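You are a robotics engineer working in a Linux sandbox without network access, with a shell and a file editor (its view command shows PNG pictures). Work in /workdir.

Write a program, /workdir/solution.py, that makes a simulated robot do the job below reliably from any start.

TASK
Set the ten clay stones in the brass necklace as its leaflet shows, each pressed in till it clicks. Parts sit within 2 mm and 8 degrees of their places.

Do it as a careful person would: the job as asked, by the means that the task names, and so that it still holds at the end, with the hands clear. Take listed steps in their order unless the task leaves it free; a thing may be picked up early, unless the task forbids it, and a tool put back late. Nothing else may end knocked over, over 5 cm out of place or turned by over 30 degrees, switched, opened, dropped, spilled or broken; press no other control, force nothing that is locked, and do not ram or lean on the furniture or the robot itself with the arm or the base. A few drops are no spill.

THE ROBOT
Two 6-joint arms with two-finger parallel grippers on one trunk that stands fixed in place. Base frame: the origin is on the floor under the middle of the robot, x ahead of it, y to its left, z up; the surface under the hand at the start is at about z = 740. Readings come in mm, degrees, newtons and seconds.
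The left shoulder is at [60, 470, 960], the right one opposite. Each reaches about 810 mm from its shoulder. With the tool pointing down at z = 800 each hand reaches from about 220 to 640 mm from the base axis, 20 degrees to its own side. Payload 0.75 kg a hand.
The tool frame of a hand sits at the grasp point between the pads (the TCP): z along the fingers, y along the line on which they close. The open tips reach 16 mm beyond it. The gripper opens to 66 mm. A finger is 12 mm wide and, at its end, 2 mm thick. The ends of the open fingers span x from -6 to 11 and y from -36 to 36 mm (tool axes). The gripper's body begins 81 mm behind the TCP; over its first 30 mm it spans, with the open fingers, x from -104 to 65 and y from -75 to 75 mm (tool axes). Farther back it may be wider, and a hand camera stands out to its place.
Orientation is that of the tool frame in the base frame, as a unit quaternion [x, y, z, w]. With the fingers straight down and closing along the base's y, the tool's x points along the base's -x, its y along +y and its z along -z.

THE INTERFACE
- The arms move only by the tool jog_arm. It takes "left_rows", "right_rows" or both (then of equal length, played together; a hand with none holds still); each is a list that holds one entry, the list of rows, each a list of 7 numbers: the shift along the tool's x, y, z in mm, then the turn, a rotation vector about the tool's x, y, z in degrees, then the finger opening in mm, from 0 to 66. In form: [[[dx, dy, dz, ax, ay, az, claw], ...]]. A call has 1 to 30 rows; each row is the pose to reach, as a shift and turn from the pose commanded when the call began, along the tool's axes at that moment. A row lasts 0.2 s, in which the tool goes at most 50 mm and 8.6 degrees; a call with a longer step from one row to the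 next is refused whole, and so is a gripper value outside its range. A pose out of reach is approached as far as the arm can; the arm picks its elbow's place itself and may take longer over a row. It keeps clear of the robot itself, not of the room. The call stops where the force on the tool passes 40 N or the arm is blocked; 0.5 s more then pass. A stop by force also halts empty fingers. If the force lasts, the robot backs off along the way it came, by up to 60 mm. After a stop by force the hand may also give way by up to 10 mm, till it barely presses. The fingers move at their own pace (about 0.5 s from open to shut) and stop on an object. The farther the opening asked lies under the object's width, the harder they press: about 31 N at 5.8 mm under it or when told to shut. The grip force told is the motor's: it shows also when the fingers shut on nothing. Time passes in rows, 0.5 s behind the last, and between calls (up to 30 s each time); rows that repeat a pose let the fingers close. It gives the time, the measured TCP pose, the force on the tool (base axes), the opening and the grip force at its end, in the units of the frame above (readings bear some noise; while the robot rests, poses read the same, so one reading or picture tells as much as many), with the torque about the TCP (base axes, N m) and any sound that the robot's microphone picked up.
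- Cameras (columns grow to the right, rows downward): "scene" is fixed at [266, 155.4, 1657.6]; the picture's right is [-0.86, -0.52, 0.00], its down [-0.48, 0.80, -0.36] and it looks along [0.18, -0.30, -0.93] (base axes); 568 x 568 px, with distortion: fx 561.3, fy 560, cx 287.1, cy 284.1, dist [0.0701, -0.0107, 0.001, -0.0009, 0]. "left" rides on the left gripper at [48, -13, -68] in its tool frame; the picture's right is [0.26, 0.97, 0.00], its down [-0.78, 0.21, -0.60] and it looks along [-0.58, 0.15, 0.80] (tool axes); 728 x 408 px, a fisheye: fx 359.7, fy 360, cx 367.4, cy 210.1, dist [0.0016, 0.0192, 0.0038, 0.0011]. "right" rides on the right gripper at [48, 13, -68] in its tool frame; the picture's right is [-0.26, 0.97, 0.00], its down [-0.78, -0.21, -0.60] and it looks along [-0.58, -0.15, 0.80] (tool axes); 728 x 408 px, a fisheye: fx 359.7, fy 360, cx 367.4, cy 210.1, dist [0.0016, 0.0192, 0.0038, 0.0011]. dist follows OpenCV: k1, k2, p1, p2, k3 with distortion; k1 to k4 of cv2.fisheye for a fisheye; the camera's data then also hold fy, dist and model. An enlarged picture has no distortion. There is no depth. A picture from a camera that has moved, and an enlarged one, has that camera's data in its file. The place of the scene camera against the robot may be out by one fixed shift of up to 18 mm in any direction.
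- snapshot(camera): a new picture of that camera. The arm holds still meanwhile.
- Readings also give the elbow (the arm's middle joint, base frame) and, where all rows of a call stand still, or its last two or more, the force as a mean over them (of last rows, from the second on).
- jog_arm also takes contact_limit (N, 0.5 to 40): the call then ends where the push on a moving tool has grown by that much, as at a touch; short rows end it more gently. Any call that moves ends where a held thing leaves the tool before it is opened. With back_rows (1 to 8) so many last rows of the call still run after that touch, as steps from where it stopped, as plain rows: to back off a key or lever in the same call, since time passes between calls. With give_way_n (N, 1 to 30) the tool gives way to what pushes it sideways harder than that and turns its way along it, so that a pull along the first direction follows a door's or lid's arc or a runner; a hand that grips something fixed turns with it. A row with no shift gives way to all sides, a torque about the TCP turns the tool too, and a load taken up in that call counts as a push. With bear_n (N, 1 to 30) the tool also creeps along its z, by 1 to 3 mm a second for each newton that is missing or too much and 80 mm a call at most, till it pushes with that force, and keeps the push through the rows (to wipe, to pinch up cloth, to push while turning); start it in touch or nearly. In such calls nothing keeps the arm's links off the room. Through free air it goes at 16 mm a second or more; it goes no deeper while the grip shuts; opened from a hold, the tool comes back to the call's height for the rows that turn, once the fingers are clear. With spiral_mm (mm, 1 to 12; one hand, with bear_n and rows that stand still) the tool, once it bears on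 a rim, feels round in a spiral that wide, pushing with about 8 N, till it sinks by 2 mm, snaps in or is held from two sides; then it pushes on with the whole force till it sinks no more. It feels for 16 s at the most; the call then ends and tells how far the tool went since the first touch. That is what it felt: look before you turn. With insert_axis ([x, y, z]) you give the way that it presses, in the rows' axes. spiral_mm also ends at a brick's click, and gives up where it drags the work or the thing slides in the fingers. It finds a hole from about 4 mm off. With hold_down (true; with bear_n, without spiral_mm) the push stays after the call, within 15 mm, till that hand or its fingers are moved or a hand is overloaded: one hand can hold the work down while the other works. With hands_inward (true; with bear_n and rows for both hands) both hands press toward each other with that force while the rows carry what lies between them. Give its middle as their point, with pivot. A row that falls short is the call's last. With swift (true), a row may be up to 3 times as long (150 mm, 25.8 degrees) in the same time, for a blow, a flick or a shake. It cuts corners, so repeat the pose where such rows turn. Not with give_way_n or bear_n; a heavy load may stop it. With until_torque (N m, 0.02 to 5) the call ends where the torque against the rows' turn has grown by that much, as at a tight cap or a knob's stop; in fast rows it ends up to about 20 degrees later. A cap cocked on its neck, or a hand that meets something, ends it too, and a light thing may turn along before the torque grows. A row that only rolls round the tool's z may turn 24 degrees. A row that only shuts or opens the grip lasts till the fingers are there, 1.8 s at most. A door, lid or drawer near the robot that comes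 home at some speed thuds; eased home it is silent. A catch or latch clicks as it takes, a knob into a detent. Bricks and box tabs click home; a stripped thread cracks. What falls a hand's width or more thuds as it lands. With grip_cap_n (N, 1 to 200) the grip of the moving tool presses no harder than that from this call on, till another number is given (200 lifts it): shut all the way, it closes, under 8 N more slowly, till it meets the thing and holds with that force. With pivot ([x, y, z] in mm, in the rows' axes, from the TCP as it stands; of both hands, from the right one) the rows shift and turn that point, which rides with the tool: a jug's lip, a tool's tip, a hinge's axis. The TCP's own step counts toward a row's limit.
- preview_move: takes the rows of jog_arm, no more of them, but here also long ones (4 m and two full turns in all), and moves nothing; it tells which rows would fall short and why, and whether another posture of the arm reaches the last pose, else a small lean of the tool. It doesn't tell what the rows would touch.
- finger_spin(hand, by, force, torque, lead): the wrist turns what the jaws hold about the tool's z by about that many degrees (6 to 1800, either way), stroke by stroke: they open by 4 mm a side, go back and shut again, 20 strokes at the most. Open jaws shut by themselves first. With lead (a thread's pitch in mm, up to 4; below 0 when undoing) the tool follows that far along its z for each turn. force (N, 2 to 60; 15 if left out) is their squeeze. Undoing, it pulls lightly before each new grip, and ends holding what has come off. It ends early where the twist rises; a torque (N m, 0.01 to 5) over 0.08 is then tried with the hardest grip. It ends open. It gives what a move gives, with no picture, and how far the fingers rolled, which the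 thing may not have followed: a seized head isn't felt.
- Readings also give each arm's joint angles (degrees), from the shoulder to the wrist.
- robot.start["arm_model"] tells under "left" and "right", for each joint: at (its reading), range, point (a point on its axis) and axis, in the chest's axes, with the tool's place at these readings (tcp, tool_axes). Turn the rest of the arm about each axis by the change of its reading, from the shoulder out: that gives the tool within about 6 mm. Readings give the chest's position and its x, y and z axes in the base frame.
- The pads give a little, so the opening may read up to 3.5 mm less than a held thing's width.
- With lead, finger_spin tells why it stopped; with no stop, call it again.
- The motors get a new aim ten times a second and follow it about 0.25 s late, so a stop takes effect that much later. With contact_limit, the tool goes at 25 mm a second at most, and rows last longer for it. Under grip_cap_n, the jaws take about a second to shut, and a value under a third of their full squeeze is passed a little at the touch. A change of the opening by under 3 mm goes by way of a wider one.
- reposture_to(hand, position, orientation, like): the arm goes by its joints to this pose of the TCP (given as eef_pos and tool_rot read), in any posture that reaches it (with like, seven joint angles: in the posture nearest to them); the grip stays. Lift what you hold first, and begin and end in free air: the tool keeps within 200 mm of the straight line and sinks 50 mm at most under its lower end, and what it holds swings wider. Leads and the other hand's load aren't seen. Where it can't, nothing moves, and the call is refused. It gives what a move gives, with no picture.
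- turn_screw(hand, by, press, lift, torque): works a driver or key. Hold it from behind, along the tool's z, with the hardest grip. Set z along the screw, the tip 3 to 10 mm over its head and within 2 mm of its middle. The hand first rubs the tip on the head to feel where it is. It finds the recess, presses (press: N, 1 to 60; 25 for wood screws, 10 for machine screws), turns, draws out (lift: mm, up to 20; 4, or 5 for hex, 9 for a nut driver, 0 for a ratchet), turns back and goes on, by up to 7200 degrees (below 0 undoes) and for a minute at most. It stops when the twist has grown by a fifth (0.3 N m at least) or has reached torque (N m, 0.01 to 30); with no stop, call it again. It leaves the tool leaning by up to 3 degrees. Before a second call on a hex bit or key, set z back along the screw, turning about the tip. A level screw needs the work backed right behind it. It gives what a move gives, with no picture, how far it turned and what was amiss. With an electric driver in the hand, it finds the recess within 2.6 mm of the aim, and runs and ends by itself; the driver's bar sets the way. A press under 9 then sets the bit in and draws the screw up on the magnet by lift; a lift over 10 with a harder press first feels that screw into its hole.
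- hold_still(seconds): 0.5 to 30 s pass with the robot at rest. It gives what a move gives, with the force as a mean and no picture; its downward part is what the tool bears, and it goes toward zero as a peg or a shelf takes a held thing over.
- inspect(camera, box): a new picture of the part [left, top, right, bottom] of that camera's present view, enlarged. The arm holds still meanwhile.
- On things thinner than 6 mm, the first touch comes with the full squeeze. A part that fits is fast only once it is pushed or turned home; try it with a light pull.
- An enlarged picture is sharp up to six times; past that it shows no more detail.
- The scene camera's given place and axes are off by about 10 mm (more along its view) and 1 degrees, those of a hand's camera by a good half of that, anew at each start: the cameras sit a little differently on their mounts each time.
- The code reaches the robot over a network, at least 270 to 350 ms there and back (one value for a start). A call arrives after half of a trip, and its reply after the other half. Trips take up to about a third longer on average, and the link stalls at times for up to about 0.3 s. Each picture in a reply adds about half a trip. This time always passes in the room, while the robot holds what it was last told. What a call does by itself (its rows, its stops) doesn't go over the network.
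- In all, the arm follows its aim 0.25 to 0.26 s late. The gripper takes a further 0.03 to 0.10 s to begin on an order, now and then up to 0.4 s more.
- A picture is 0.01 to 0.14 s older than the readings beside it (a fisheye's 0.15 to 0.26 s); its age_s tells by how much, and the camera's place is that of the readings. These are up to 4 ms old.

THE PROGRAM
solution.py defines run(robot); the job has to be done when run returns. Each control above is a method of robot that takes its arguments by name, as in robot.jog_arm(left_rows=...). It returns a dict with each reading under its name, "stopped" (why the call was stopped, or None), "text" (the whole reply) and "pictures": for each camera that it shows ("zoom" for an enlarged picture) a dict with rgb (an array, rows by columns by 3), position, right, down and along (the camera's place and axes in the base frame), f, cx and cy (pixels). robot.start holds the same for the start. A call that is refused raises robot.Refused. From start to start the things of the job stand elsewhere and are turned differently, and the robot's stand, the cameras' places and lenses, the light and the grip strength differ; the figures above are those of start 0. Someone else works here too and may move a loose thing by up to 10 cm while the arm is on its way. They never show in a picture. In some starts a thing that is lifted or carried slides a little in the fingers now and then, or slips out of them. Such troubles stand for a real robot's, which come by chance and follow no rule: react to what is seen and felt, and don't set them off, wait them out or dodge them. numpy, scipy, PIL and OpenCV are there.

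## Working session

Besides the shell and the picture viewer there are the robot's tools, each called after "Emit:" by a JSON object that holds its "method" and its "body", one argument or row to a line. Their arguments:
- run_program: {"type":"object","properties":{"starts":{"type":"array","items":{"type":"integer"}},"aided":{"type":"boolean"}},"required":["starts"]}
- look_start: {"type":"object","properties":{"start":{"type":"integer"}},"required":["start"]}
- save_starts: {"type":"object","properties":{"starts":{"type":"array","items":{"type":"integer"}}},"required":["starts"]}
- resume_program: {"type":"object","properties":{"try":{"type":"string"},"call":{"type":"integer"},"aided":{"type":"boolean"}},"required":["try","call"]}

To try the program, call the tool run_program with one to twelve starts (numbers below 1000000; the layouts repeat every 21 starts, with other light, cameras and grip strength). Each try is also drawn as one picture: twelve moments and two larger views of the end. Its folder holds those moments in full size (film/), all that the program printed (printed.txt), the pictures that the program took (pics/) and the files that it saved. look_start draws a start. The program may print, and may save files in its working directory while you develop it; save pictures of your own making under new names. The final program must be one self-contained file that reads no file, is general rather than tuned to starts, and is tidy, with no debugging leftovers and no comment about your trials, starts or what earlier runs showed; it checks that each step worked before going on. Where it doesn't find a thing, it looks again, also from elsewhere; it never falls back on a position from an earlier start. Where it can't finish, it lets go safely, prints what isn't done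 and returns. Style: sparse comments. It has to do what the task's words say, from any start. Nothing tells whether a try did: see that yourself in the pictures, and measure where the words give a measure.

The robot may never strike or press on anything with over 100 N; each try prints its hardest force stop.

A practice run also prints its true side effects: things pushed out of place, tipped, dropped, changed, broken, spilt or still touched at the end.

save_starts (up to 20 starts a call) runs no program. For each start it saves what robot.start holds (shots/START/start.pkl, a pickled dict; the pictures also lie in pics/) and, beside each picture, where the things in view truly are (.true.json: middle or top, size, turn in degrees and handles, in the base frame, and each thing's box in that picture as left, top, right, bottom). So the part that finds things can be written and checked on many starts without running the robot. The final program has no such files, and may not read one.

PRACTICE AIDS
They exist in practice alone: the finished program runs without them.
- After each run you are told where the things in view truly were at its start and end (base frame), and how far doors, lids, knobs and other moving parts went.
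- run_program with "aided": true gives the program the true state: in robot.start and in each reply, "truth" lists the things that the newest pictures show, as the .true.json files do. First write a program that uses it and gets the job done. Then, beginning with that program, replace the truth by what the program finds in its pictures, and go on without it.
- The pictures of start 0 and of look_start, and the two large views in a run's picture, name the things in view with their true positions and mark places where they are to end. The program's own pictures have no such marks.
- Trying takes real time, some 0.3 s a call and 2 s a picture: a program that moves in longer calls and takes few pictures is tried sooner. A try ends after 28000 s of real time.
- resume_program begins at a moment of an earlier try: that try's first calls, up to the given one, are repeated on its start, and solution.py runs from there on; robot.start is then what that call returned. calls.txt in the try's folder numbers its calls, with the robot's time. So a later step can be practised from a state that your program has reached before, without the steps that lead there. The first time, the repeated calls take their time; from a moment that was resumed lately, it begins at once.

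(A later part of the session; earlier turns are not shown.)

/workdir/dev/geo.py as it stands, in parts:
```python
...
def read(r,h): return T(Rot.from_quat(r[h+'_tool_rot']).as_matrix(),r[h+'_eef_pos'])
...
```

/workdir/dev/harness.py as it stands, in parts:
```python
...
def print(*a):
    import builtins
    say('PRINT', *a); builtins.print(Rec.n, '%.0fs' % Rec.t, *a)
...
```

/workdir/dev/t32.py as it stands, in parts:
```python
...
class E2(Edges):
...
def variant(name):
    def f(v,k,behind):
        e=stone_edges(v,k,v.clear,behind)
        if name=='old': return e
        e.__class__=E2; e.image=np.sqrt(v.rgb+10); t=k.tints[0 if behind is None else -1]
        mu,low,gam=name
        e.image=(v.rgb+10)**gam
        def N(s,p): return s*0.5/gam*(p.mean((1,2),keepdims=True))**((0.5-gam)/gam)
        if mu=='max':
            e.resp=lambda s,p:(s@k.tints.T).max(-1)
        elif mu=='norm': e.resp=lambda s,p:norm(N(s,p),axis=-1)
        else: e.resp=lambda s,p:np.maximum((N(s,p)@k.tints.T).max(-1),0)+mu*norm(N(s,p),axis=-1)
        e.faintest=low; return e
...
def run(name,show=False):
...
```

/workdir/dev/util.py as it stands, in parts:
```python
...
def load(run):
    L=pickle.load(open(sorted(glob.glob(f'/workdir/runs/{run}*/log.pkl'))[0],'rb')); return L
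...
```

View /workdir/v/a.png

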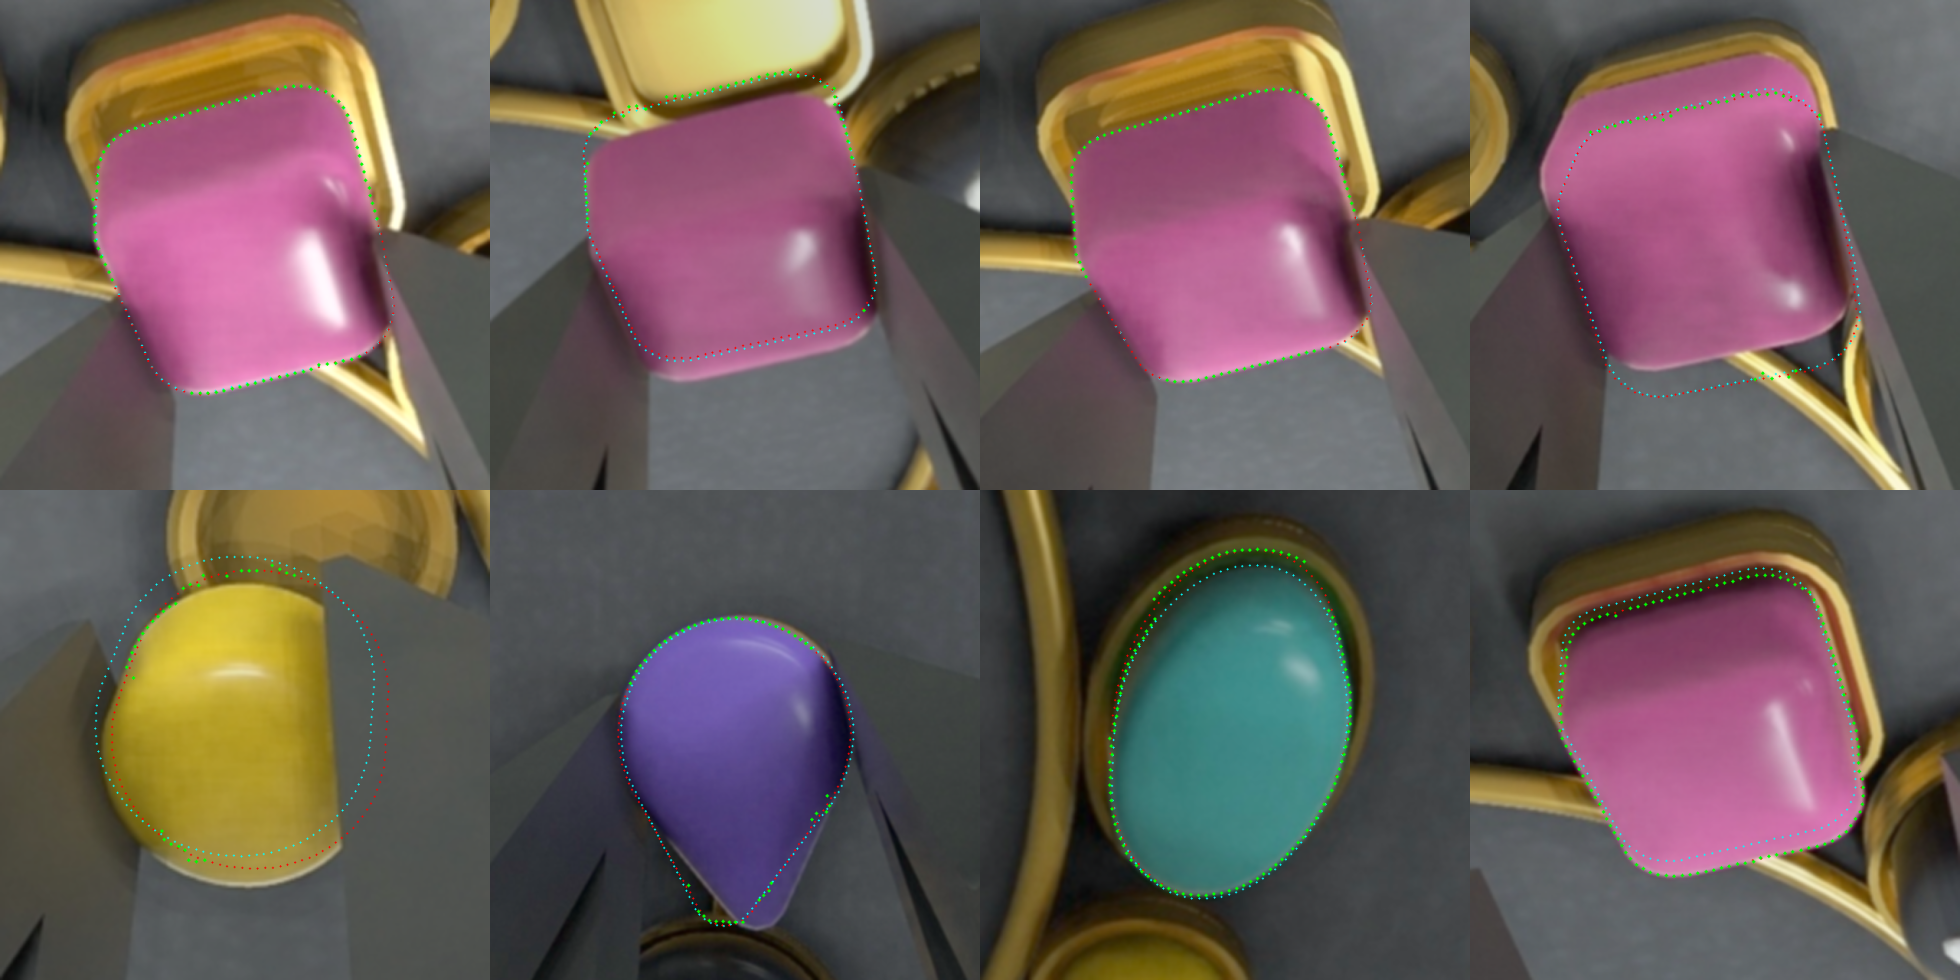

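```bash
cd /workdir/dev && python3 - <<'E'
s=open('t32.py').read()
s=s.replace("mu,low,gam=name","mu,low,gam=name[:3]; T=k.tints if len(name)<4 else t[None]").replace("(N(s,p)@k.tints.T)","(N(s,p)@T.T)")
open('t32.py','w').write(s)
E
cat > t33.py <<'E'
from t32 import *
for n in [(.0,.08,1.5,0),(.15,.1,1.5,0),(.3,.12,1.5,0),(.5,.15,1.5,0),(.3,.12,1.5),(.3,.12,1,0)]:
    rows=run(n)
E
python3 t33.py
```

```text
== (0.0, 0.08, 1.5, 0)
pick  | pink sh 0.84/0.90 z -0.34±0.73          | teal sh 0.66/0.91 z -0.21±1.16          | yell sh 0.97/0.98 z +0.07±0.97          | purp sh 0.96/0.97 z -0.05±0.75         
held  | pink sh 0.30/0.82 z +0.18±0.73 xy 0.49 t0.4 | teal sh 0.66/0.95 z +0.18±0.60 xy 0.51 t0.4 | yell sh 0.11/0.72 z -0.17±0.33 xy 0.65 t0.4 | purp sh 0.51/0.94 z +0.17±0.54 xy 0.48 t0.3
seat  | pink sh 0.73/0.88 z +0.64±0.63 xy 0.38 t2.6 | teal sh 0.50/0.89 z +0.42±0.57 xy 0.33 t0.7 | yell sh 0.64/0.75 z +0.64±0.41 xy 0.28 t1.1 | purp sh 0.84/0.92 z +0.81±0.73 xy 0.37 t1.2
snapped [('pi', 0.4, 0.99), ('pi', 0.4, 0.97), ('pi', 0.2, 0.95), ('pi', -0.1, 0.93), ('te', 0.8, 0.77), ('te', 1.5, 0.72), ('pi', 0.3, 0.95), ('pi', 0.1, 0.87), ('pi', 0.3, 0.98), ('pi', 0.1, 0.97), ('te', -0.0, 0.86), ('te', 2.3, 0.78), ('te', -0.8, 0.87), ('te', -1.3, 0.89)]
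== (0.15, 0.1, 1.5, 0)
pick  | pink sh 0.90/0.95 z -0.08±0.73          | teal sh 0.85/0.97 z +0.02±0.64          | yell sh 0.97/0.99 z +0.20±0.92          | purp sh 0.96/0.98 z -0.05±0.80         
held  | pink sh 0.29/0.76 z +0.15±0.80 xy 0.49 t0.4 | teal sh 0.91/0.96 z +0.26±0.49 xy 0.43 t0.4 | yell sh 0.31/0.91 z +0.51±0.37 xy 0.41 t0.5 | purp sh 0.56/0.95 z +0.29±0.56 xy 0.50 t0.3
seat  | pink sh 0.70/0.90 z +0.91±0.73 xy 0.52 t2.7 | teal sh 0.47/0.92 z +0.68±0.56 xy 0.27 t0.6 | yell sh 0.86/0.94 z +1.62±0.51 xy 0.45 t1.1 | purp sh 0.86/0.91 z +0.94±0.77 xy 0.37 t1.0
snapped [('pi', 0.5, 0.96), ('pi', 0.5, 0.98), ('pi', 0.4, 0.97), ('pi', 0.2, 0.94), ('te', 0.9, 0.81), ('te', 1.6, 0.78), ('pi', 0.5, 0.96), ('pi', 0.3, 0.86), ('pi', 0.4, 0.97), ('pi', 0.2, 0.97), ('te', 0.1, 0.88), ('te', 2.4, 0.79), ('te', -0.1, 0.87), ('te', -0.5, 0.82)]
== (0.3, 0.12, 1.5, 0)
pick  | pink sh 0.89/0.96 z +0.02±0.75          | teal sh 0.86/0.98 z -0.03±0.65          | yell sh 0.97/0.99 z +0.24±0.90          | purp sh 0.96/0.97 z -0.09±0.81         
held  | pink sh 0.28/0.78 z +0.12±0.80 xy 0.47 t0.4 | teal sh 0.89/0.96 z +0.38±0.50 xy 0.43 t0.4 | yell sh 0.34/0.95 z +0.54±0.35 xy 0.39 t0.5 | purp sh 0.59/0.95 z +0.34±0.60 xy 0.52 t0.3
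seat  | pink sh 0.72/0.89 z +0.99±0.74 xy 0.47 t3.0 | teal sh 0.49/0.95 z +0.81±0.58 xy 0.29 t0.6 | yell sh 0.88/0.93 z +1.74±0.46 xy 0.50 t1.1 | purp sh 0.85/0.89 z +1.01±0.80 xy 0.38 t0.9
snapped [('pi', 0.5, 0.97), ('pi', 0.5, 0.98), ('pi', 0.4, 0.97), ('pi', 0.4, 0.95), ('te', 0.9, 0.83), ('te', 0.3, 0.88), ('pi', 0.5, 0.98), ('pi', 0.4, 0.94), ('pi', 0.5, 0.98), ('pi', 0.3, 0.96), ('te', 0.2, 0.88), ('te', 2.5, 0.76), ('te', 0.3, 0.94), ('te', -0.3, 0.79)]
== (0.5, 0.15, 1.5, 0)
pick  | pink sh 0.91/0.97 z +0.06±0.76          | teal sh 0.85/0.97 z -0.07±0.67          | yell sh 0.94/0.98 z +0.27±0.89          | purp sh 0.92/0.97 z -0.14±0.80         
held  | pink sh 0.36/0.85 z +0.10±0.82 xy 0.46 t0.4 | teal sh 0.90/0.97 z +0.45±0.51 xy 0.44 t0.4 | yell sh 0.33/0.95 z +0.53±0.35 xy 0.38 t0.5 | purp sh 0.55/0.95 z +0.39±0.57 xy 0.54 t0.3
seat  | pink sh 0.69/0.90 z +1.09±0.72 xy 0.45 t2.2 | teal sh 0.46/0.94 z +0.89±0.60 xy 0.32 t0.7 | yell sh 0.81/0.93 z +1.80±0.43 xy 0.52 t1.1 | purp sh 0.85/0.90 z +1.06±0.82 xy 0.39 t0.8
snapped [('pi', 0.5, 0.97), ('pi', 0.5, 0.98), ('pi', 0.4, 0.98), ('pi', 0.4, 0.97), ('te', 1.3, 0.82), ('te', 0.4, 0.89), ('pi', 0.5, 0.98), ('pi', 0.5, 0.97), ('pi', 0.5, 0.98), ('pi', 0.3, 0.94), ('te', 0.2, 0.91), ('te', 2.3, 0.73), ('te', 0.3, 0.93), ('te', 0.5, 0.96)]
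== (0.3, 0.12, 1.5)
pick  | pink sh 0.90/0.97 z +0.02±0.75          | teal sh 0.82/0.97 z -0.05±0.66          | yell sh 0.97/0.99 z +0.24±0.90          | purp sh 0.96/0.97 z -0.09±0.81         
held  | pink sh 0.28/0.84 z +0.13±0.77 xy 0.47 t0.4 | teal sh 0.89/0.96 z +0.39±0.50 xy 0.44 t0.4 | yell sh 0.41/0.94 z +0.52±0.34 xy 0.40 t0.5 | purp sh 0.59/0.95 z +0.34±0.60 xy 0.52 t0.3
seat  | pink sh 0.70/0.89 z +1.00±0.74 xy 0.47 t3.0 | teal sh 0.49/0.95 z +0.81±0.58 xy 0.29 t0.6 | yell sh 0.88/0.94 z +1.69±0.46 xy 0.46 t1.1 | purp sh 0.85/0.89 z +1.01±0.80 xy 0.38 t0.9
snapped [('pi', 0.5, 0.97), ('pi', 0.5, 0.97), ('pi', 0.4, 0.97), ('pi', 0.3, 0.94), ('te', 1.0, 0.82), ('te', 0.3, 0.88), ('pi', 0.5, 0.98), ('pi', 0.4, 0.95), ('pi', 0.4, 0.98), ('pi', 0.3, 0.95), ('te', 0.2, 0.88), ('te', 2.4, 0.75), ('te', 0.3, 0.93), ('te', -0.2, 0.82)]
== (0.3, 0.12, 1, 0)
pick  | pink sh 0.87/0.94 z -0.02±0.74          | teal sh 0.82/0.97 z -0.27±0.68          | yell sh 0.84/0.94 z +0.13±1.00          | purp sh 0.90/0.96 z -0.20±0.83         
held  | pink sh 0.30/0.92 z +0.33±0.80 xy 0.51 t0.5 | teal sh 0.86/0.97 z +0.73±0.54 xy 0.50 t0.4 | yell sh 0.55/0.92 z +0.65±0.51 xy 0.43 t0.6 | purp sh 0.53/0.95 z +0.58±0.68 xy 0.59 t0.3
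seat  | pink sh 0.80/0.89 z +1.25±0.70 xy 0.43 t1.9 | teal sh 0.46/0.94 z +1.10±0.65 xy 0.36 t0.8 | yell sh 0.90/0.95 z +1.87±0.49 xy 0.53 t0.9 | purp sh 0.88/0.92 z +1.34±0.82 xy 0.41 t0.9
snapped [('pi', 0.5, 0.97), ('pi', 0.5, 0.98), ('pi', 0.5, 0.97), ('pi', 0.5, 0.97), ('te', 1.4, 0.81), ('te', 1.7, 0.8), ('pi', 0.5, 0.96), ('pi', 0.5, 0.93), ('pi', 0.6, 0.98), ('pi', 0.4, 0.97), ('te', 0.3, 0.91), ('te', 0.2, 0.88), ('te', 0.5, 0.92), ('te', 0.6, 0.96)]
```

```bash
cd /workdir/runs && grep "^2[89][0-9] \|^3[0-6][0-9] " 013_start13/said.txt | cut -c1-190
```

```text
281 445s seated (120, 1.0, [-0.16,  0.03,  1.32,  0.98,  0.55,  0.13])) neck 146 0.89 [ 0.42  0.01  0.69 -0.21 -0.17 -0.1 ]
283 448s    !! snap None 
284 450s press 8 [-2.4, -2.6, 16.5] [-0.61 -0.65 -0.74]
285 451s SET 8 ['snap']
285 451s hop purple teardrop 9 left cost 9.3 189 20 0 9
290 466s stones [('purpl', 631.1, 224.8, 739.9, -83.1, 0.1)]
292 468s pick 120 1.0 [ 0.15  0.59  0.7  -0.04 -0.01  0.16] miss [  7.1   -4.13 -11.97   1.01   0.5   -0.2 ] h 13.7
294 470s pick 120 1.0 [-0.01  0.05  0.7  -0.08 -0.04  0.19] miss [  5.64  -4.23 -11.2    0.55  -0.1    0.12] h 12.5
296 472s pick 120 1.0 [-0.06  0.22  0.52 -0.07 -0.03  0.21] miss [  5.11  -2.95 -10.78   0.13  -0.24   0.1 ] h 11.9
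298 473s pick 120 1.0 [-0.02  0.39  0.04 -0.07 -0.02  0.2 ] miss [  5.61  -3.36 -10.8    0.28  -0.1    0.07] h 12.1
300 475s pick 120 1.0 [-0.03  0.41  0.01 -0.09 -0.04  0.19] miss [  5.76  -3.64 -10.87   0.31  -0.02   0.01] h 12.2
301 477s    !! None stopped in row 2 (left hand): the force on the tool passed its limit at 40 N (the readings are from after the stop); the commanded pose is now the measured one time_s: 47
301 477s PRINT Trying again: the left arm was stopped (stopped in row 2 (left hand): the force on the tool passed its limit at 40 N (the readings are from after the stop); the commanded pose
302 478s hop purple teardrop 9 left cost 10.1 18 -28 0 9
306 490s stones [('purpl', 631.3, 224.5, 740.1, -82.9, 0.1)]
308 492s pick 100 0.83 [-0.2  -0.06  0.16 -0.01 -0.07 -0.01] miss [ 2.18 -0.19  2.32  0.23  0.23  0.03] h -3.1
310 493s pick 105 0.88 [-0.47 -0.17  0.35 -0.   -0.04 -0.03] miss [ 0.66 -0.06  1.66  0.59  0.37  0.37] h -1.8
312 495s pick 111 0.92 [-0.71 -0.22  0.24 -0.   -0.04  0.07] miss [ 1.12 -0.77  1.7   0.86  0.55  0.46] h -2.0
314 497s pick 108 0.9 [-0.53 -0.17  0.33  0.   -0.04  0.  ] miss [ 0.98  0.6   0.93  0.5   0.91 -0.04] h -1.3
315 498s width 21.6 22.999124230475942
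318 507s held (74, 0.97, [-0.69, -0.17, -0.49,  0.28,  0.16, -0.07]))
318 507s rel [ 0.77  2.46 22.17  0.96 -0.4   0.18] neck 348 0.96 [ 0.13  0.8  -0.06  0.01 -0.33 -0.03]
320 509s held (74, 0.97, [ 0.01,  0.01, -0.02, -0.23, -0.05, -0.06]))
320 509s rel [ 0.48  0.89  7.98  0.82 -0.17  0.25] neck 253 0.91 [ 0.12  0.33  0.07  0.01 -0.26 -0.04]
322 511s held (75, 0.99, [-0.02,  0.01, -0.01, -0.12,  0.07,  0.15]))
322 511s rel [ 0.8  -0.12  6.85  0.63 -0.3   0.29] neck 240 0.86 [-0.01  0.35  0.04  0.01 -0.12 -0.02]
323 513s    !! snap None 
324 513s held (70, 0.92, [-1.2 , -0.94,  1.1 , -3.58,  3.81,  3.11]))
324 513s SLID
324 513s rel [-1.4  -1.56  3.84 -3.22  3.18  3.16] neck 206 0.87 [ 0.73 -0.04 -0.22 -0.03 -0.19  0.16]
326 514s held (68, 0.89, [-0.72, -0.46,  0.29,  0.95, -0.33,  0.21]))
326 514s SLID
326 514s rel [-1.26 -1.39  4.31  0.66 -1.23 -0.2 ] neck 191 0.8 [ 1.06 -0.35 -0.06  0.04 -0.1   0.37]
328 516s held (69, 0.92, [-0.1 , -0.22,  0.2 ,  0.18, -0.26,  0.72]))
328 516s rel [-1.16 -1.41  4.16 -0.45 -1.41 -0.94] neck 196 0.8 [ 2.78 -2.38 -0.27 -0.07 -0.01  1.19]
330 518s held (70, 0.93, [-0.26, -0.36,  0.25,  1.12, -0.88,  0.52]))
330 518s rel [-1.18 -1.29  4.3  -1.34 -1.16 -1.91] neck 193 0.79 [ 4.17 -2.98  0.05 -0.07 -0.    2.26]
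332 520s held (69, 0.92, [ 0.71,  0.31, -0.39,  0.57, -1.87, -0.58]))
332 520s rel [ 1.9  -4.13 26.6  -1.91 -3.44 -3.2 ] neck 407 0.9 [ 4.71 -3.67  0.21 -0.33 -0.07  3.02]
334 522s held (74, 0.96, [ 0.87,  0.74, -0.65,  0.48, -0.24, -1.37]))
334 522s SLID
334 522s rel [-1.97  2.02  5.74 -1.06 -1.28 -2.83] neck 217 0.85 [ 0.79 -0.31 -0.02 -0.03 -0.08 -0.01]
336 524s held (75, 0.99, [ 0.37,  0.19, -0.26,  0.4 , -0.37, -0.58]))
336 524s rel [-2.15  2.71  6.89 -1.1  -1.15 -2.27] neck 240 0.86 [ 0.57 -0.1  -0.17  0.01 -0.06  0.02]
338 526s held (74, 0.99, [ 0.36,  0.19, -0.25,  0.47, -0.33, -0.64]))
338 526s rel [-3.04  4.25  6.35 -1.23 -0.86 -1.1 ] neck 244 0.86 [ 0.26  0.02 -0.14 -0.01 -0.09 -0.01]
340 528s held (75, 0.99, [ 0.36,  0.26, -0.27,  0.39,  0.14, -0.67]))
340 528s rel [-2.95  4.53  5.66 -1.21 -1.08 -1.05] neck 245 0.89 [ 0.23 -0.08  0.04  0.03 -0.11  0.02]
342 530s held (74, 0.99, [ 0.34,  0.21, -0.24,  0.35,  0.32, -0.83]))
342 530s rel [-2.97  4.62  5.77 -1.23 -1.1  -0.89] neck 244 0.91 [ 0.22  0.05  0.07  0.01 -0.15 -0.01]
344 532s held (73, 0.97, [ 0.33,  0.19, -0.24,  0.29,  0.42, -0.84]))
344 532s rel [-3.36  6.26  5.52 -1.05 -1.1  -0.52] neck 233 0.89 [ 0.24 -0.06 -0.22  0.03 -0.02 -0.08]
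346 534s held (75, 0.99, [ 0.36,  0.17, -0.25,  0.19,  0.37, -0.9 ]))
346 534s rel [-5.62 10.52  5.3  -1.04 -0.79 -1.16] neck 214 0.88 [ 0.06 -0.29  0.18  0.07  0.02 -0.18]
348 536s held (75, 0.99, [ 0.38,  0.19, -0.27,  0.33,  0.3 , -0.89]))
348 536s rel [-8.   14.91  5.26 -1.   -0.53 -0.77] neck 168 0.86 [-0.18 -0.43 -0.12  0.07  0.   -0.23]
349 538s PRINT Trying again: the purple teardrop stone did not enter its setting.
352 543s held (75, 0.93, [-0.45, -0.07, -0.87, -1.48, -0.33,  3.11]))
352 543s SLID
352 543s down [ 55.81 -16.84  31.24   1.    -2.27   2.43]
354 544s held (76, 0.96, [ 0.47, -0.12,  0.63, -0.22, -4.5 ,  3.12]))
354 544s SLID
354 544s down [-8.42  6.72  1.39  2.91  2.34  5.49]
356 548s hop purple teardrop 9 left cost 2.9 342 -20 0 9
358 551s stones [('purpl', 623.5, 232.4, 740.0, 3.0, 0.1)]
358 551s hop purple teardrop 9 left cost 2.9 342 -20 0 9
360 554s stones [('purpl', 623.5, 231.8, 740.1, 3.0, 0.1)]
362 556s pick 120 1.0 [-0.07  0.48  0.43 -0.   -0.16  0.12] miss [-1.83 -0.57 -3.91  0.37 -0.27  0.57] h 4.3
364 558s pick 120 1.0 [-0.11  0.45  0.51 -0.   -0.2   0.2 ] miss [ 0.23 -0.56 -1.31  0.21 -0.04  0.1 ] h 1.1
365 559s width 21.1 22.999124230475942
367 564s held (90, 0.96, [-0.9 ,  0.35, -0.64,  0.09,  0.77,  0.79]))
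367 564s rel [-2.11 12.46 23.54  0.58 -1.7   1.01] neck 121 0.93 [ 0.05 -0.56 -0.16 -0.2   0.08 -0.11]
369 566s held (91, 0.97, [-0.04,  0.03,  0.12,  0.22, -0.49, -0.34]))
369 566s rel [-0.97  6.5   6.25  0.37 -1.73  0.76] neck 90 0.94 [-0.29  0.11  0.06 -0.06  0.14 -0.12]
```

```bash
cd /workdir/runs && grep "^2[345][0-9] " 013_start0/said.txt | grep -v "held\|rel" | cut -c1-190; echo; grep "^[89][0-9] \|^10[0-5] " 013_start10/said.txt | grep -v "held\|rel" | cut -c1-190; echo; grep "^9[0-9] \|^1[01][0-9] " 013_start14/said.txt | cut -c1-190; echo;  grep "^2[234][0-9] " 013_start14/said.txt | cut -c1-190
```

```text
235 334s seated (120, 1.0, [-0.08,  0.  ,  1.45, -0.08,  0.05, -0.83])) neck 139 0.86 [ 0.32 -0.16  0.36  0.12 -0.    0.05]
238 339s    !! snap None 
238 339s press 8 [9.3, -8.9, 13.7] [-0.85 -1.65  1.  ]
239 340s SET 5 ['snap']
239 340s hop yellow round 7 left cost 8.3 342 -32 351 7
241 344s stones [('yello', 644.2, 103.4, 741.2, -5.5, 0.1)]
243 346s pick 120 1.0 [-0.46  0.68  0.07 -0.07 -0.26 -6.74] miss [ 1.53 -2.12 -0.25 -3.68  0.51 -5.44] h -0.6
245 348s pick 120 1.0 [-0.61  0.84  0.28 -0.08 -0.26  6.71] miss [-1.79 -1.59  0.69  6.1  -0.36 11.03] h 0.4
247 350s pick 120 1.0 [-0.34  0.33  0.1  -0.08 -0.28 -4.04] miss [-1.19  1.68 -0.88 -4.38 -0.53 -8.3 ] h 1.4
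249 352s pick 119 0.99 [-0.82  0.71  0.19 -0.07 -0.24  6.28] miss [-2.15 -0.18  0.81  4.14 -0.26  7.97] h 0.5
251 353s pick 120 1.0 [-0.47  0.55  0.29 -0.07 -0.28 -6.88] miss [ -0.1    1.68   0.72  -6.18  -0.61 -10.77] h -0.6
253 355s pick 120 1.0 [-0.11  0.7  -0.12 -0.09 -0.26 -3.08] miss [-2.5  -2.31 -1.94  0.13  0.58  2.48] h 3.0
254 357s PRINT Trying again: the fingers did not get round the yellow round stone.
255 359s hop yellow round 7 left cost 8.1 333 -32 0 7
257 361s stones [('yello', 644.1, 103.8, 741.4, -5.9, 0.1)]
259 363s pick 119 0.99 [-0.32  0.34  0.27 -0.09 -0.3   4.3 ] miss [ 0.97 -0.63 -1.24  2.21  0.15  3.58] h 0.5

80 125s SET 2 ['snap']
80 125s hop small daisy 1 left cost 1.9 288 -20 0 1
83 135s stones [('small', 597.3, 140.4, 739.8, 33.0, 0.1), ('purpl', 573.2, 77.2, 741.0, -92.3, 0.1)]
85 137s pick 101 0.84 [ 0.02 -0.1   0.58 -0.09  0.   -0.19] miss [-2.   -3.73 -0.79  0.24  0.01 -0.08] h 1.4
87 139s pick 102 0.85 [ 0.39 -0.25  0.79 -0.13 -0.03 -0.19] miss [ 2.66 -0.05  1.4  -0.49  0.63 -0.37] h -2.2
89 141s pick 103 0.86 [-0.02 -0.01  0.86 -0.13 -0.02 -0.23] miss [ 0.34  0.65  1.79 -0.44 -0.08  0.16] h -1.8
91 142s pick 101 0.84 [-0.02  0.    0.92 -0.13 -0.02 -0.17] miss [ 0.78  0.4   2.05 -0.32  0.01 -0.01] h -2.2
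93 144s pick 102 0.85 [ 0.11 -0.25  0.68 -0.13 -0.03 -0.16] miss [ 3.09 -0.14  1.43 -0.14  0.81 -0.17] h -2.4
95 146s pick 104 0.87 [-0.09 -0.02  0.44 -0.09 -0.   -0.15] miss [-5.37  0.89 -2.96 -0.33 -0.48 -0.07] h 4.6
96 148s PRINT Trying again: the fingers did not get round the small daisy stone.
97 149s hop small daisy 1 left cost 1.6 288 -20 0 1
99 151s stones [('small', 597.4, 140.1, 739.9, 32.8, 0.1), ('purpl', 573.2, 77.0, 741.1, -92.4, 0.1)]
101 153s pick 102 0.85 [ 0.19  0.05  0.66 -0.12 -0.01 -0.03] miss [ 1.32  0.23  0.98  0.11  0.36 -0.13] h -1.4
103 155s pick 101 0.84 [ 0.08  0.41  0.67 -0.1  -0.01 -0.02] miss [-1.93 -0.57  1.19  0.1  -0.52  0.19] h -0.5
104 157s width 23.3 24.999048076604282

91 164s stones [('small', 611.4, -247.1, 740.3, 29.6, 0.0)]
93 166s pick 105 0.88 [ 0.   -0.17  0.    0.    0.05 -0.06] miss [-2.25  0.54 -2.5   0.25 -0.42 -0.46] h 2.9
95 167s pick 108 0.9 [ 0.08 -0.33 -0.02 -0.01  0.02 -0.02] miss [ 0.05  0.15 -0.06  0.34  0.04  0.33] h 0.0
96 169s width 23.5 24.999048076604282
98 173s held (100, 0.83, [ 1.87,  0.08,  1.36, -0.16, -0.12,  0.19]))
98 173s rel [ 2.41 -0.5  25.38 -0.11  0.08 -0.06] neck 258 0.86 [-0.52 -0.33  0.13  0.09 -0.34  0.23]
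100 175s held (100, 0.83, [-0.06, -0.  ,  0.12, -0.2 , -0.13, -0.05]))
100 175s rel [-0.82 -1.02  9.43 -0.27  0.95  0.23] neck 199 0.88 [ 0.5   0.21  0.14  0.08 -0.27 -0.04]
102 176s held (101, 0.84, [-0.06, -0.  ,  0.13, -0.2 , -0.15,  0.01]))
102 176s rel [-1.68  0.34  6.66  0.02  1.27 -0.09] neck 185 0.88 [ 0.43  0.08  0.17  0.11 -0.17 -0.01]
104 178s held (102, 0.85, [-0.07, -0.  ,  0.13, -0.23, -0.13,  0.02]))
104 178s rel [-0.1   1.55  7.26  0.31  0.95 -0.19] neck 190 0.92 [ 0.13  0.29 -0.15  0.14 -0.08  0.01]
106 180s held (99, 0.82, [-0.07,  0.  ,  0.14, -0.23, -0.17,  0.01]))
106 180s rel [ 0.38 -0.13  6.91 -0.09  0.94  0.1 ] neck 191 0.89 [ 0.26  0.03 -0.1   0.11 -0.07 -0.01]
108 182s held (99, 0.82, [-0.05,  0.02,  0.11, -0.11, -0.17,  0.11]))
108 182s rel [ 0.24 -0.51  3.33 -0.29  1.02  0.18] neck 166 0.89 [ 0.2   0.35 -0.18  0.07 -0.07  0.04]
111 185s seated (97, 0.81, [-0.1 ,  0.25,  1.21,  0.38,  0.29, -8.03])) neck 314 0.9 [-0.88  0.4   0.06  0.05  0.01 -0.16]
111 185s PRINT Trying again: the small daisy stone lies askew on its setting.
112 187s hop small daisy 2 right cost 0.9 9 -12 72 2
114 189s stones [('small', 508.4, -74.1, 752.8, 63.7, 0.0)]
116 191s pick 102 0.85 [ 1.03 -0.55 -0.73  0.07  0.05  0.23] miss [-0.32  0.63 -4.29 -0.16 -0.1   0.22] h 4.3
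118 193s pick 109 0.91 [ 1.36 -0.38 -0.84  0.03  0.06  0.15] miss [ 0.79 -0.41 -0.58  0.16 -0.17  0.08] h 0.4
119 195s width 23.3 24.999048076604286

220 348s    !! snap None 
221 349s press 8 [1.2, 1.4, 15.1] [1.05 0.66 1.94]
222 350s SET 4 ['snap']
222 350s hop teal oval 6 right cost 1.8 0 -16 0 6
224 354s stones [('teal ', 537.6, -287.7, 739.7, 73.3, 0.0)]
226 356s pick 119 0.99 [-0.51 -0.41  0.97  0.   -0.06 -0.14] miss [ 0.05  1.89  0.98 -0.44 -0.01  0.4 ] h -1.0
227 357s width 14.5 15.9987411579815
230 364s held (71, 1.0, [-0.3 , -0.07,  0.39,  0.26,  0.39, -0.24]))
230 364s rel [ 2.3  -0.83 25.6   0.19 -0.33 -0.1 ] neck 91 0.88 [-0.04  0.33  0.29 -0.06  0.   -0.35]
232 366s held (71, 1.0, [-0.13,  0.03,  0.25, -0.11, -0.26,  0.06]))
232 366s rel [-1.43 -1.82  6.01 -0.09  0.85  0.  ] neck 96 0.81 [ 0.26  0.19  0.42 -0.19 -0.05 -0.13]
234 368s held (70, 0.99, [-0.28,  0.07,  0.44,  0.53, -0.01, -0.42]))
234 368s rel [0.19 0.33 4.93 0.16 0.74 0.6 ] neck 98 0.84 [ 0.03 -0.84  0.21 -0.18 -0.13 -0.61]
236 370s held (70, 0.99, [-0.14,  0.01,  0.29,  0.25, -0.18, -0.28]))
236 370s rel [0.3  0.64 3.33 0.34 0.7  0.32] neck 98 0.83 [ 0.18 -0.65  0.3  -0.18 -0.06 -0.48]
239 374s seated (120, 1.0, [-0.42,  0.14,  1.69,  0.39, -0.05,  6.08])) neck 139 0.93 [-0.03 -0.64  0.2  -0.11 -0.1  -0.32]
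239 374s PRINT Trying again: the teal oval stone lies askew on its setting.
240 376s hop teal oval 6 right cost 1.7 0 -16 0 6
242 378s stones [('teal ', 558.0, -109.8, 753.3, 6.7, 0.1)]
244 380s pick 120 1.0 [-0.13 -0.11  0.2   0.07 -0.03 -0.49] miss [-0.42 -0.23 -0.53 -0.11 -0.16 -0.54] h 0.6
245 382s width 14.6 15.9987411579815
247 384s held (71, 0.96, [ 0.31, -0.36,  0.65, -0.95,  0.35,  0.47]))
247 384s rel [ 3.87  3.57 26.81 -0.54  0.13  1.57] neck 85 0.82 [-0.61 -1.28  0.17 -0.03  0.04 -1.03]
249 386s held (71, 0.99, [-0.36,  0.03,  0.58, -0.6 , -0.09, -0.42]))
249 386s rel [ 0.2   1.61 10.22 -0.19  0.52  0.66] neck 105 0.89 [ 0.17 -0.97  0.19 -0.13  0.   -0.9 ]
```

```bash
cd /workdir/dev && cat > t35.py <<'E'
from util import *
run=sys.argv[1]; a,b=map(int,sys.argv[2:4]); L=load(run); i=0
for n,k,r in L:
    if n not in('note','start'): i+=1; last=r
    if n=='note' and k=='follow' and a<=i<=b:
        side,start,path,aim,joints,head,slack,free=r
        print(i,side[0],'want',path[-1]-start,'miss',joints-path[-1],'lo',slack[0],'hi',slack[1],int(free),'F',np.array(last[side+'_wrist_force']).round(0))
E
python3 t35.py 013_start13 285 372
```

```text
285 r want [-0.   -1.67 -0.64  0.02  2.31 -0.06] miss [ 0.16  0.23  0.09 -0.03 -0.21  0.2 ] lo [-0.21 -2.49  0.37 -0.07 -0.73 -0.16] hi [ 0.02  0.22  0.85  0.44 -0.54  0.21] 1 F [-1. -2. -5.]
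287 r want [-26.71 -70.1   88.44   0.83 -11.82 -20.68] miss [ 0.16 -1.21  0.64  0.75 -0.23  0.33] lo [-0.21 -2.65  0.32 -0.07 -0.64 -0.3 ] hi [ 0.02  0.12  0.82  0.44 -0.39  0.12] 1 F [0. 1. 5.]
289 l want [  -8.56   70.61  -87.83  -17.31    6.94 -129.81] miss [-0.39 -0.47  1.17  0.13 -0.24 -0.4 ] lo [-0.31 -1.58 -0.73  1.09  0.13 -0.92] hi [-0.15  0.84 -0.07  1.29  0.69 -0.73] 1 F [ 0. -0.  4.]
291 l want [ 0.34  4.28 -1.65 -0.93 -2.61  3.13] miss [-0.03 -1.31  0.23  0.21 -0.18 -0.89] lo [-0.06 -1.61 -0.79  0.98 -0.17 -0.73] hi [ 0.09  0.8  -0.18  1.22  0.4  -0.44] 1 F [-13.   4.  14.]
293 l want [ 0.    1.25  0.   -0.03  0.2   0.57] miss [ 0.03 -1.1  -0.07  0.44  0.33 -0.52] lo [-0.04 -1.24 -0.21  0.75 -0.43 -0.28] hi [0.12 1.36 0.27 1.07 0.15 0.28] 1 F [-15.   4.  19.]
295 l want [ 0.    1.17  0.   -0.38  0.08  0.45] miss [ 0.03 -1.4   0.63  0.29 -0.13 -0.44] lo [-0.04 -0.88 -0.21  0.42 -0.8   0.1 ] hi [ 0.12  1.92  0.27  0.86 -0.42  0.67] 1 F [-15.   3.  23.]
297 l want [ 0.    1.13  0.   -0.29 -0.26  0.43] miss [ 0.   -1.53  0.91  0.15 -0.52 -0.33] lo [-0.04 -0.43 -0.21  0.21 -0.97  0.42] hi [ 0.12  2.63  0.27  0.72 -0.7   0.99] 1 F [-3.  1. 32.]
299 l want [ 0.    1.13  0.   -0.21 -0.09  0.42] miss [ 0.05 -1.48  0.71  0.04 -0.29 -0.29] lo [-0.04  0.05 -0.21  0.05 -1.02  0.71] hi [ 0.12  3.37  0.27  0.62 -0.73  1.29] 1 F [-17.   5.  35.]
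302 l want [-0.   -2.73 -0.48  0.5   3.05 -1.11] miss [ 0.05  2.53 -0.17  0.01 -0.48  1.67] lo [-0.04  0.54 -0.21 -0.05 -1.07  1.01] hi [ 0.12  4.14  0.27  0.52 -0.77  1.59] 1 F [-1.  0. -4.]
305 l want [  0.9   -8.52  15.05  -9.12 -13.88 178.77] miss [ 0.17  2.01  0.44 -0.19 -0.73  0.25] lo [-0.04 -1.23 -0.1  -0.06 -0.85 -0.15] hi [ 0.12  2.73  0.38  0.52 -0.43  0.42] 1 F [-6.  2.  2.]
307 l want [-0.3   1.75 -0.56 -1.16 -2.55  1.6 ] miss [-0.02  0.39 -0.09  0.14  0.12 -0.06] lo [-0.21 -2.16 -0.41  0.12 -0.27 -0.33] hi [-0.06  1.28  0.07  0.63 -0.05  0.15] 1 F [-11.   3.   4.]
309 l want [ 0.    0.   -0.66  0.19  0.8  -0.31] miss [-0.14  0.22 -0.29  0.26  0.22 -0.01] lo [-0.26 -2.39 -0.28  0.14 -0.31 -0.43] hi [-0.09  0.92  0.2   0.64 -0.08 -0.01] 1 F [-13.   3.   3.]
311 l want [ 0.    0.   -0.43  0.35  0.58 -0.62] miss [-0.15  0.04  0.18  0.05 -0.08  0.03] lo [-0.26 -2.39 -0.16  0.12 -0.36 -0.65] hi [-0.09  0.92  0.32  0.62 -0.17 -0.15] 1 F [-12.   3.   2.]
313 l want [ 0.    0.   -0.44  0.31  0.35 -0.68] miss [-0.18 -0.05  0.18  0.49 -0.3  -0.57] lo [-0.26 -2.39 -0.45  0.24 -0.23 -1.05] hi [-0.09  0.92  0.13  0.8   0.04 -0.47] 1 F [-13.   3.   2.]
317 l want [ -48.3    11.21  -28.91   54.71   30.31 -151.09] miss [-0.06 -0.65  1.86  1.17 -0.71 -0.86] lo [-0.26 -2.39 -0.29  0.06 -0.32 -0.6 ] hi [-0.09  0.92  0.23  0.52 -0.1  -0.18] 1 F [-4.  8.  3.]
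319 l want [ 0.    1.25  0.   -0.32 -1.59 -0.74] miss [ 0.04  0.35 -0.67  0.14  0.66  0.22] lo [-0.2  -2.19 -1.36 -0.51  0.07  0.  ] hi [-0.04  1.23 -0.88 -0.32  0.27  0.2 ] 1 F [-8. 17.  3.]
321 l want [ 0.    0.    0.   -0.2  -0.18 -0.13] miss [ 0.04  0.21 -0.37  0.09  0.12  0.15] lo [-0.2  -2.48 -1.36 -0.65 -0.55 -0.23] hi [-0.04  0.79 -0.88 -0.4  -0.13  0.05] 1 F [-2.  7.  2.]
323 l want [ 0.    0.4   0.   -0.17 -0.28 -0.21] miss [-0.1  -0.5   1.01  0.47 -0.78 -0.46] lo [-0.2  -2.48 -1.36 -0.79 -0.63 -0.27] hi [-0.04  0.79 -0.88 -0.49 -0.18  0.03] 0 F [  6. -14.   8.]
325 l want [-1.1   0.76  0.    4.09  0.23  1.49] miss [-0.25 -0.91  1.69  0.95 -1.09 -1.02] lo [-0.2  -2.48 -1.36 -0.79 -0.63 -0.27] hi [-0.04  0.79 -0.88 -0.49 -0.18  0.03] 0 F [  4. -14.   8.]
327 l want [ 0.5   0.    0.   -1.12 -0.19  0.32] miss [-0.27 -0.23  0.26  0.83 -0.97 -0.89] lo [-0.2  -2.48 -1.36 -0.79 -0.63 -0.27] hi [-0.04  0.79 -0.88 -0.49 -0.18  0.03] 0 F [-2. -2. 10.]
329 l want [ 0.46  0.    0.   -1.03 -0.1   0.39] miss [-0.25 -0.05 -0.24  0.56 -0.33 -0.54] lo [-0.2  -2.48 -1.36 -0.79 -0.63 -0.27] hi [-0.04  0.79 -0.88 -0.49 -0.18  0.03] 0 F [-9. 17.  7.]
331 l want [-0.01 -1.29  0.28 -0.15  0.85  0.56] miss [ 0.12 -0.77 -0.59 -0.14 -0.22 -0.01] lo [-0.2  -2.48 -1.36 -0.79 -0.63 -0.27] hi [-0.04  0.79 -0.88 -0.49 -0.18  0.03] 1 F [  9. -20.  -5.]
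333 l want [ 0.66  4.31 -6.23 -2.97  3.78  1.05] miss [-0.23 -2.72  6.04  0.88 -3.38 -1.84] lo [-0.2  -2.08 -0.98 -0.73 -0.59 -0.32] hi [-0.04  1.05 -0.28 -0.46 -0.13 -0.05] 1 F [  5. -12.   6.]
335 l want [ 0.    3.52 -7.36 -0.33  4.38  0.35] miss [ 0.08 -3.39  6.69  0.01 -3.63 -0.45] lo [-0.07 -1.06 -4.62 -1.34  1.38  0.53] hi [ 0.15  2.62 -3.18 -0.85  1.95  1.11] 1 F [-2.  6.  2.]
337 l want [ 0.    3.56 -7.18 -0.26  3.91  0.7 ] miss [ 0.07 -3.67  7.27 -0.05 -3.45 -1.65] lo [-0.07  1.   -9.35 -1.44  3.97  0.91] hi [ 0.15  4.96 -7.91 -0.92  4.55  1.49] 1 F [0. 0. 2.]
339 l want [ 0.    3.48 -7.07 -0.09  3.38  1.64] miss [ 0.   -3.58  7.38  0.3  -3.59 -1.98] lo [ -0.07   3.53 -14.45  -1.44   6.41   2.09] hi [  0.15   7.49 -13.01  -0.91   6.98   2.67] 1 F [  6. -15.   5.]
341 l want [ 0.    3.49 -7.26 -0.17  3.51  1.82] miss [ 0.04 -3.69  7.6   0.26 -3.73 -2.02] lo [ -0.07   5.93 -19.48  -1.69   8.83   3.43] hi [  0.15   9.89 -18.04  -1.12   9.41   4.  ] 1 F [  7. -15.   4.]
343 l want [ 0.    3.48 -7.2  -0.18  3.45  1.95] miss [ 0.02 -3.96  8.1   0.25 -3.59 -2.42] lo [ -0.07   8.45 -24.71  -1.87  11.33   4.86] hi [  0.15  12.41 -23.27  -1.29  11.91   5.43] 1 F [ 4. -7.  3.]
345 l want [ 0.    3.6  -7.52 -0.22  3.27  2.29] miss [ 0.07 -6.5  13.13  0.2  -5.9  -2.89] lo [ -0.07  11.01 -30.05  -1.97  13.66   6.38] hi [  0.15  14.97 -28.61  -1.39  14.24   6.96] 1 F [  8. -18.   3.]
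347 l want [  0.     4.97 -10.3   -0.37   4.59   2.41] miss [ 0.04 -6.83 13.94  0.37 -5.93 -3.52] lo [ -0.07  15.5  -39.2   -2.14  17.79   8.39] hi [  0.15  19.46 -37.76  -1.56  18.37   8.97] 0 F [  9. -18.   3.]
349 l want [-0.01 -1.22  0.1  -0.17  0.96  0.59] miss [ 0.07  1.1  -8.97 -1.03  5.15  2.73] lo [ -0.07  15.5  -39.2   -2.14  17.79   8.39] hi [  0.15  19.46 -37.76  -1.56  18.37   8.97] 1 F [-8. 17.  0.]
350 l want [-0.01 -0.81 -1.25 -0.17  1.8   1.02] miss [-0.   -1.78  4.6  -0.15 -2.65 -1.27] lo [ -0.07  14.73 -32.92  -1.41  14.57   6.86] hi [  0.15  18.69 -31.48  -1.09  14.76   7.05] 1 F [  9. -22.  -2.]
351 l want [ 36.19 -10.35  29.86  -0.87 -32.9   28.9 ] miss [  0.17  17.08 -35.43  -2.78  16.12   9.81] lo [ -0.07  15.98 -36.14  -1.31  16.04   7.43] hi [  0.15  19.49 -34.7   -1.03  16.61   7.94] 1 F [-1.  0.  2.]
353 l want [  0.   -16.82  37.11  -0.57 -10.85  -5.92] miss [  0.14   5.21 -10.11  -0.89   4.58   3.5 ] lo [ -0.13   6.12 -11.27   0.25   4.84   0.56] hi [ 0.06  7.44 -9.83  0.82  5.42  1.14] 0 F [ 16. -10.  -4.]
356 l want [-0.   -1.7   0.14 -0.42  1.43  0.76] miss [-0.02  3.08 -9.43 -1.01  5.14  3.55] lo [ -0.13   6.12 -11.27   0.25   4.84   0.56] hi [ 0.06  7.44 -9.83  0.82  5.42  1.14] 1 F [-16.   9.   2.]
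357 l want [  5.63  -8.34  14.6  -20.75 -14.12  44.41] miss [ 0.18  3.4  -4.02 -0.77  2.51  1.29] lo [-0.13  3.97 -4.67  0.96  1.63 -1.54] hi [ 0.06  6.06 -3.23  1.28  1.82 -1.35] 1 F [ 3. -1.  3.]
359 l want [-0.45 -5.48  8.    3.33 -4.14 -8.22] miss [ 0.26  2.39 -2.85 -0.67  1.57  1.43] lo [-0.26  2.35 -1.93  1.3  -0.05 -2.51] hi [-0.11  3.67 -0.49  1.81  0.53 -1.97] 1 F [ 5. -3.  2.]
361 l want [-0.28  1.4   2.86  0.87 -5.4  -1.86] miss [ 0.07 -0.65  0.27 -0.5   0.05  0.81] lo [-0.42  0.68  0.01  1.61 -1.11 -3.49] hi [-0.21  2.    1.45  2.19 -0.53 -2.91] 1 F [ 2. -0.  2.]
363 l want [ 0.    0.44  0.    0.26 -0.29 -0.73] miss [-0.11 -0.15 -0.06 -0.04  0.34 -0.08] lo [-0.48  0.96 -0.17  1.94 -1.04 -4.12] hi [-0.25  2.44  1.17  2.51 -0.49 -3.55] 1 F [-1.  2.  3.]
366 l want [-37.06   5.65 -18.15  11.96  19.07 -39.99] miss [-0.36 -3.6   7.53  3.41 -4.07 -3.02] lo [-0.48  1.01 -0.17  1.95 -1.22 -4.02] hi [-0.25  2.52  1.17  2.52 -0.64 -3.48] 1 F [-1.  2.  3.]
368 l want [ 0.    4.04 -5.12 -1.3   0.47  1.49] miss [-0.08 -1.05  2.42  1.15 -0.82 -1.38] lo [-0.19  2.66 -4.79 -0.2   1.81 -1.83] hi [-0.03  5.09 -4.31 -0.01  2.   -1.64] 1 F [-8. 12.  3.]
370 l want [ 0.45  1.31 -3.12 -2.53  1.19  2.63] miss [-0.34 -0.53  0.98  0.57 -0.79 -0.62] lo [-0.19  3.16 -6.68 -1.12  2.29 -1.17] hi [-0.03  5.87 -5.52 -0.6   2.75 -0.62] 1 F [-9. 15.  2.]
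372 l want [ 0.35  0.    0.   -0.35 -0.25  0.39] miss [ 0.09  0.31 -0.77 -0.43 -0.35  0.59] lo [-0.05  3.4  -7.38 -1.51  2.7  -0.79] hi [ 0.19  6.23 -5.98 -0.93  3.27 -0.21] 1 F [-1.  0.  3.]
```

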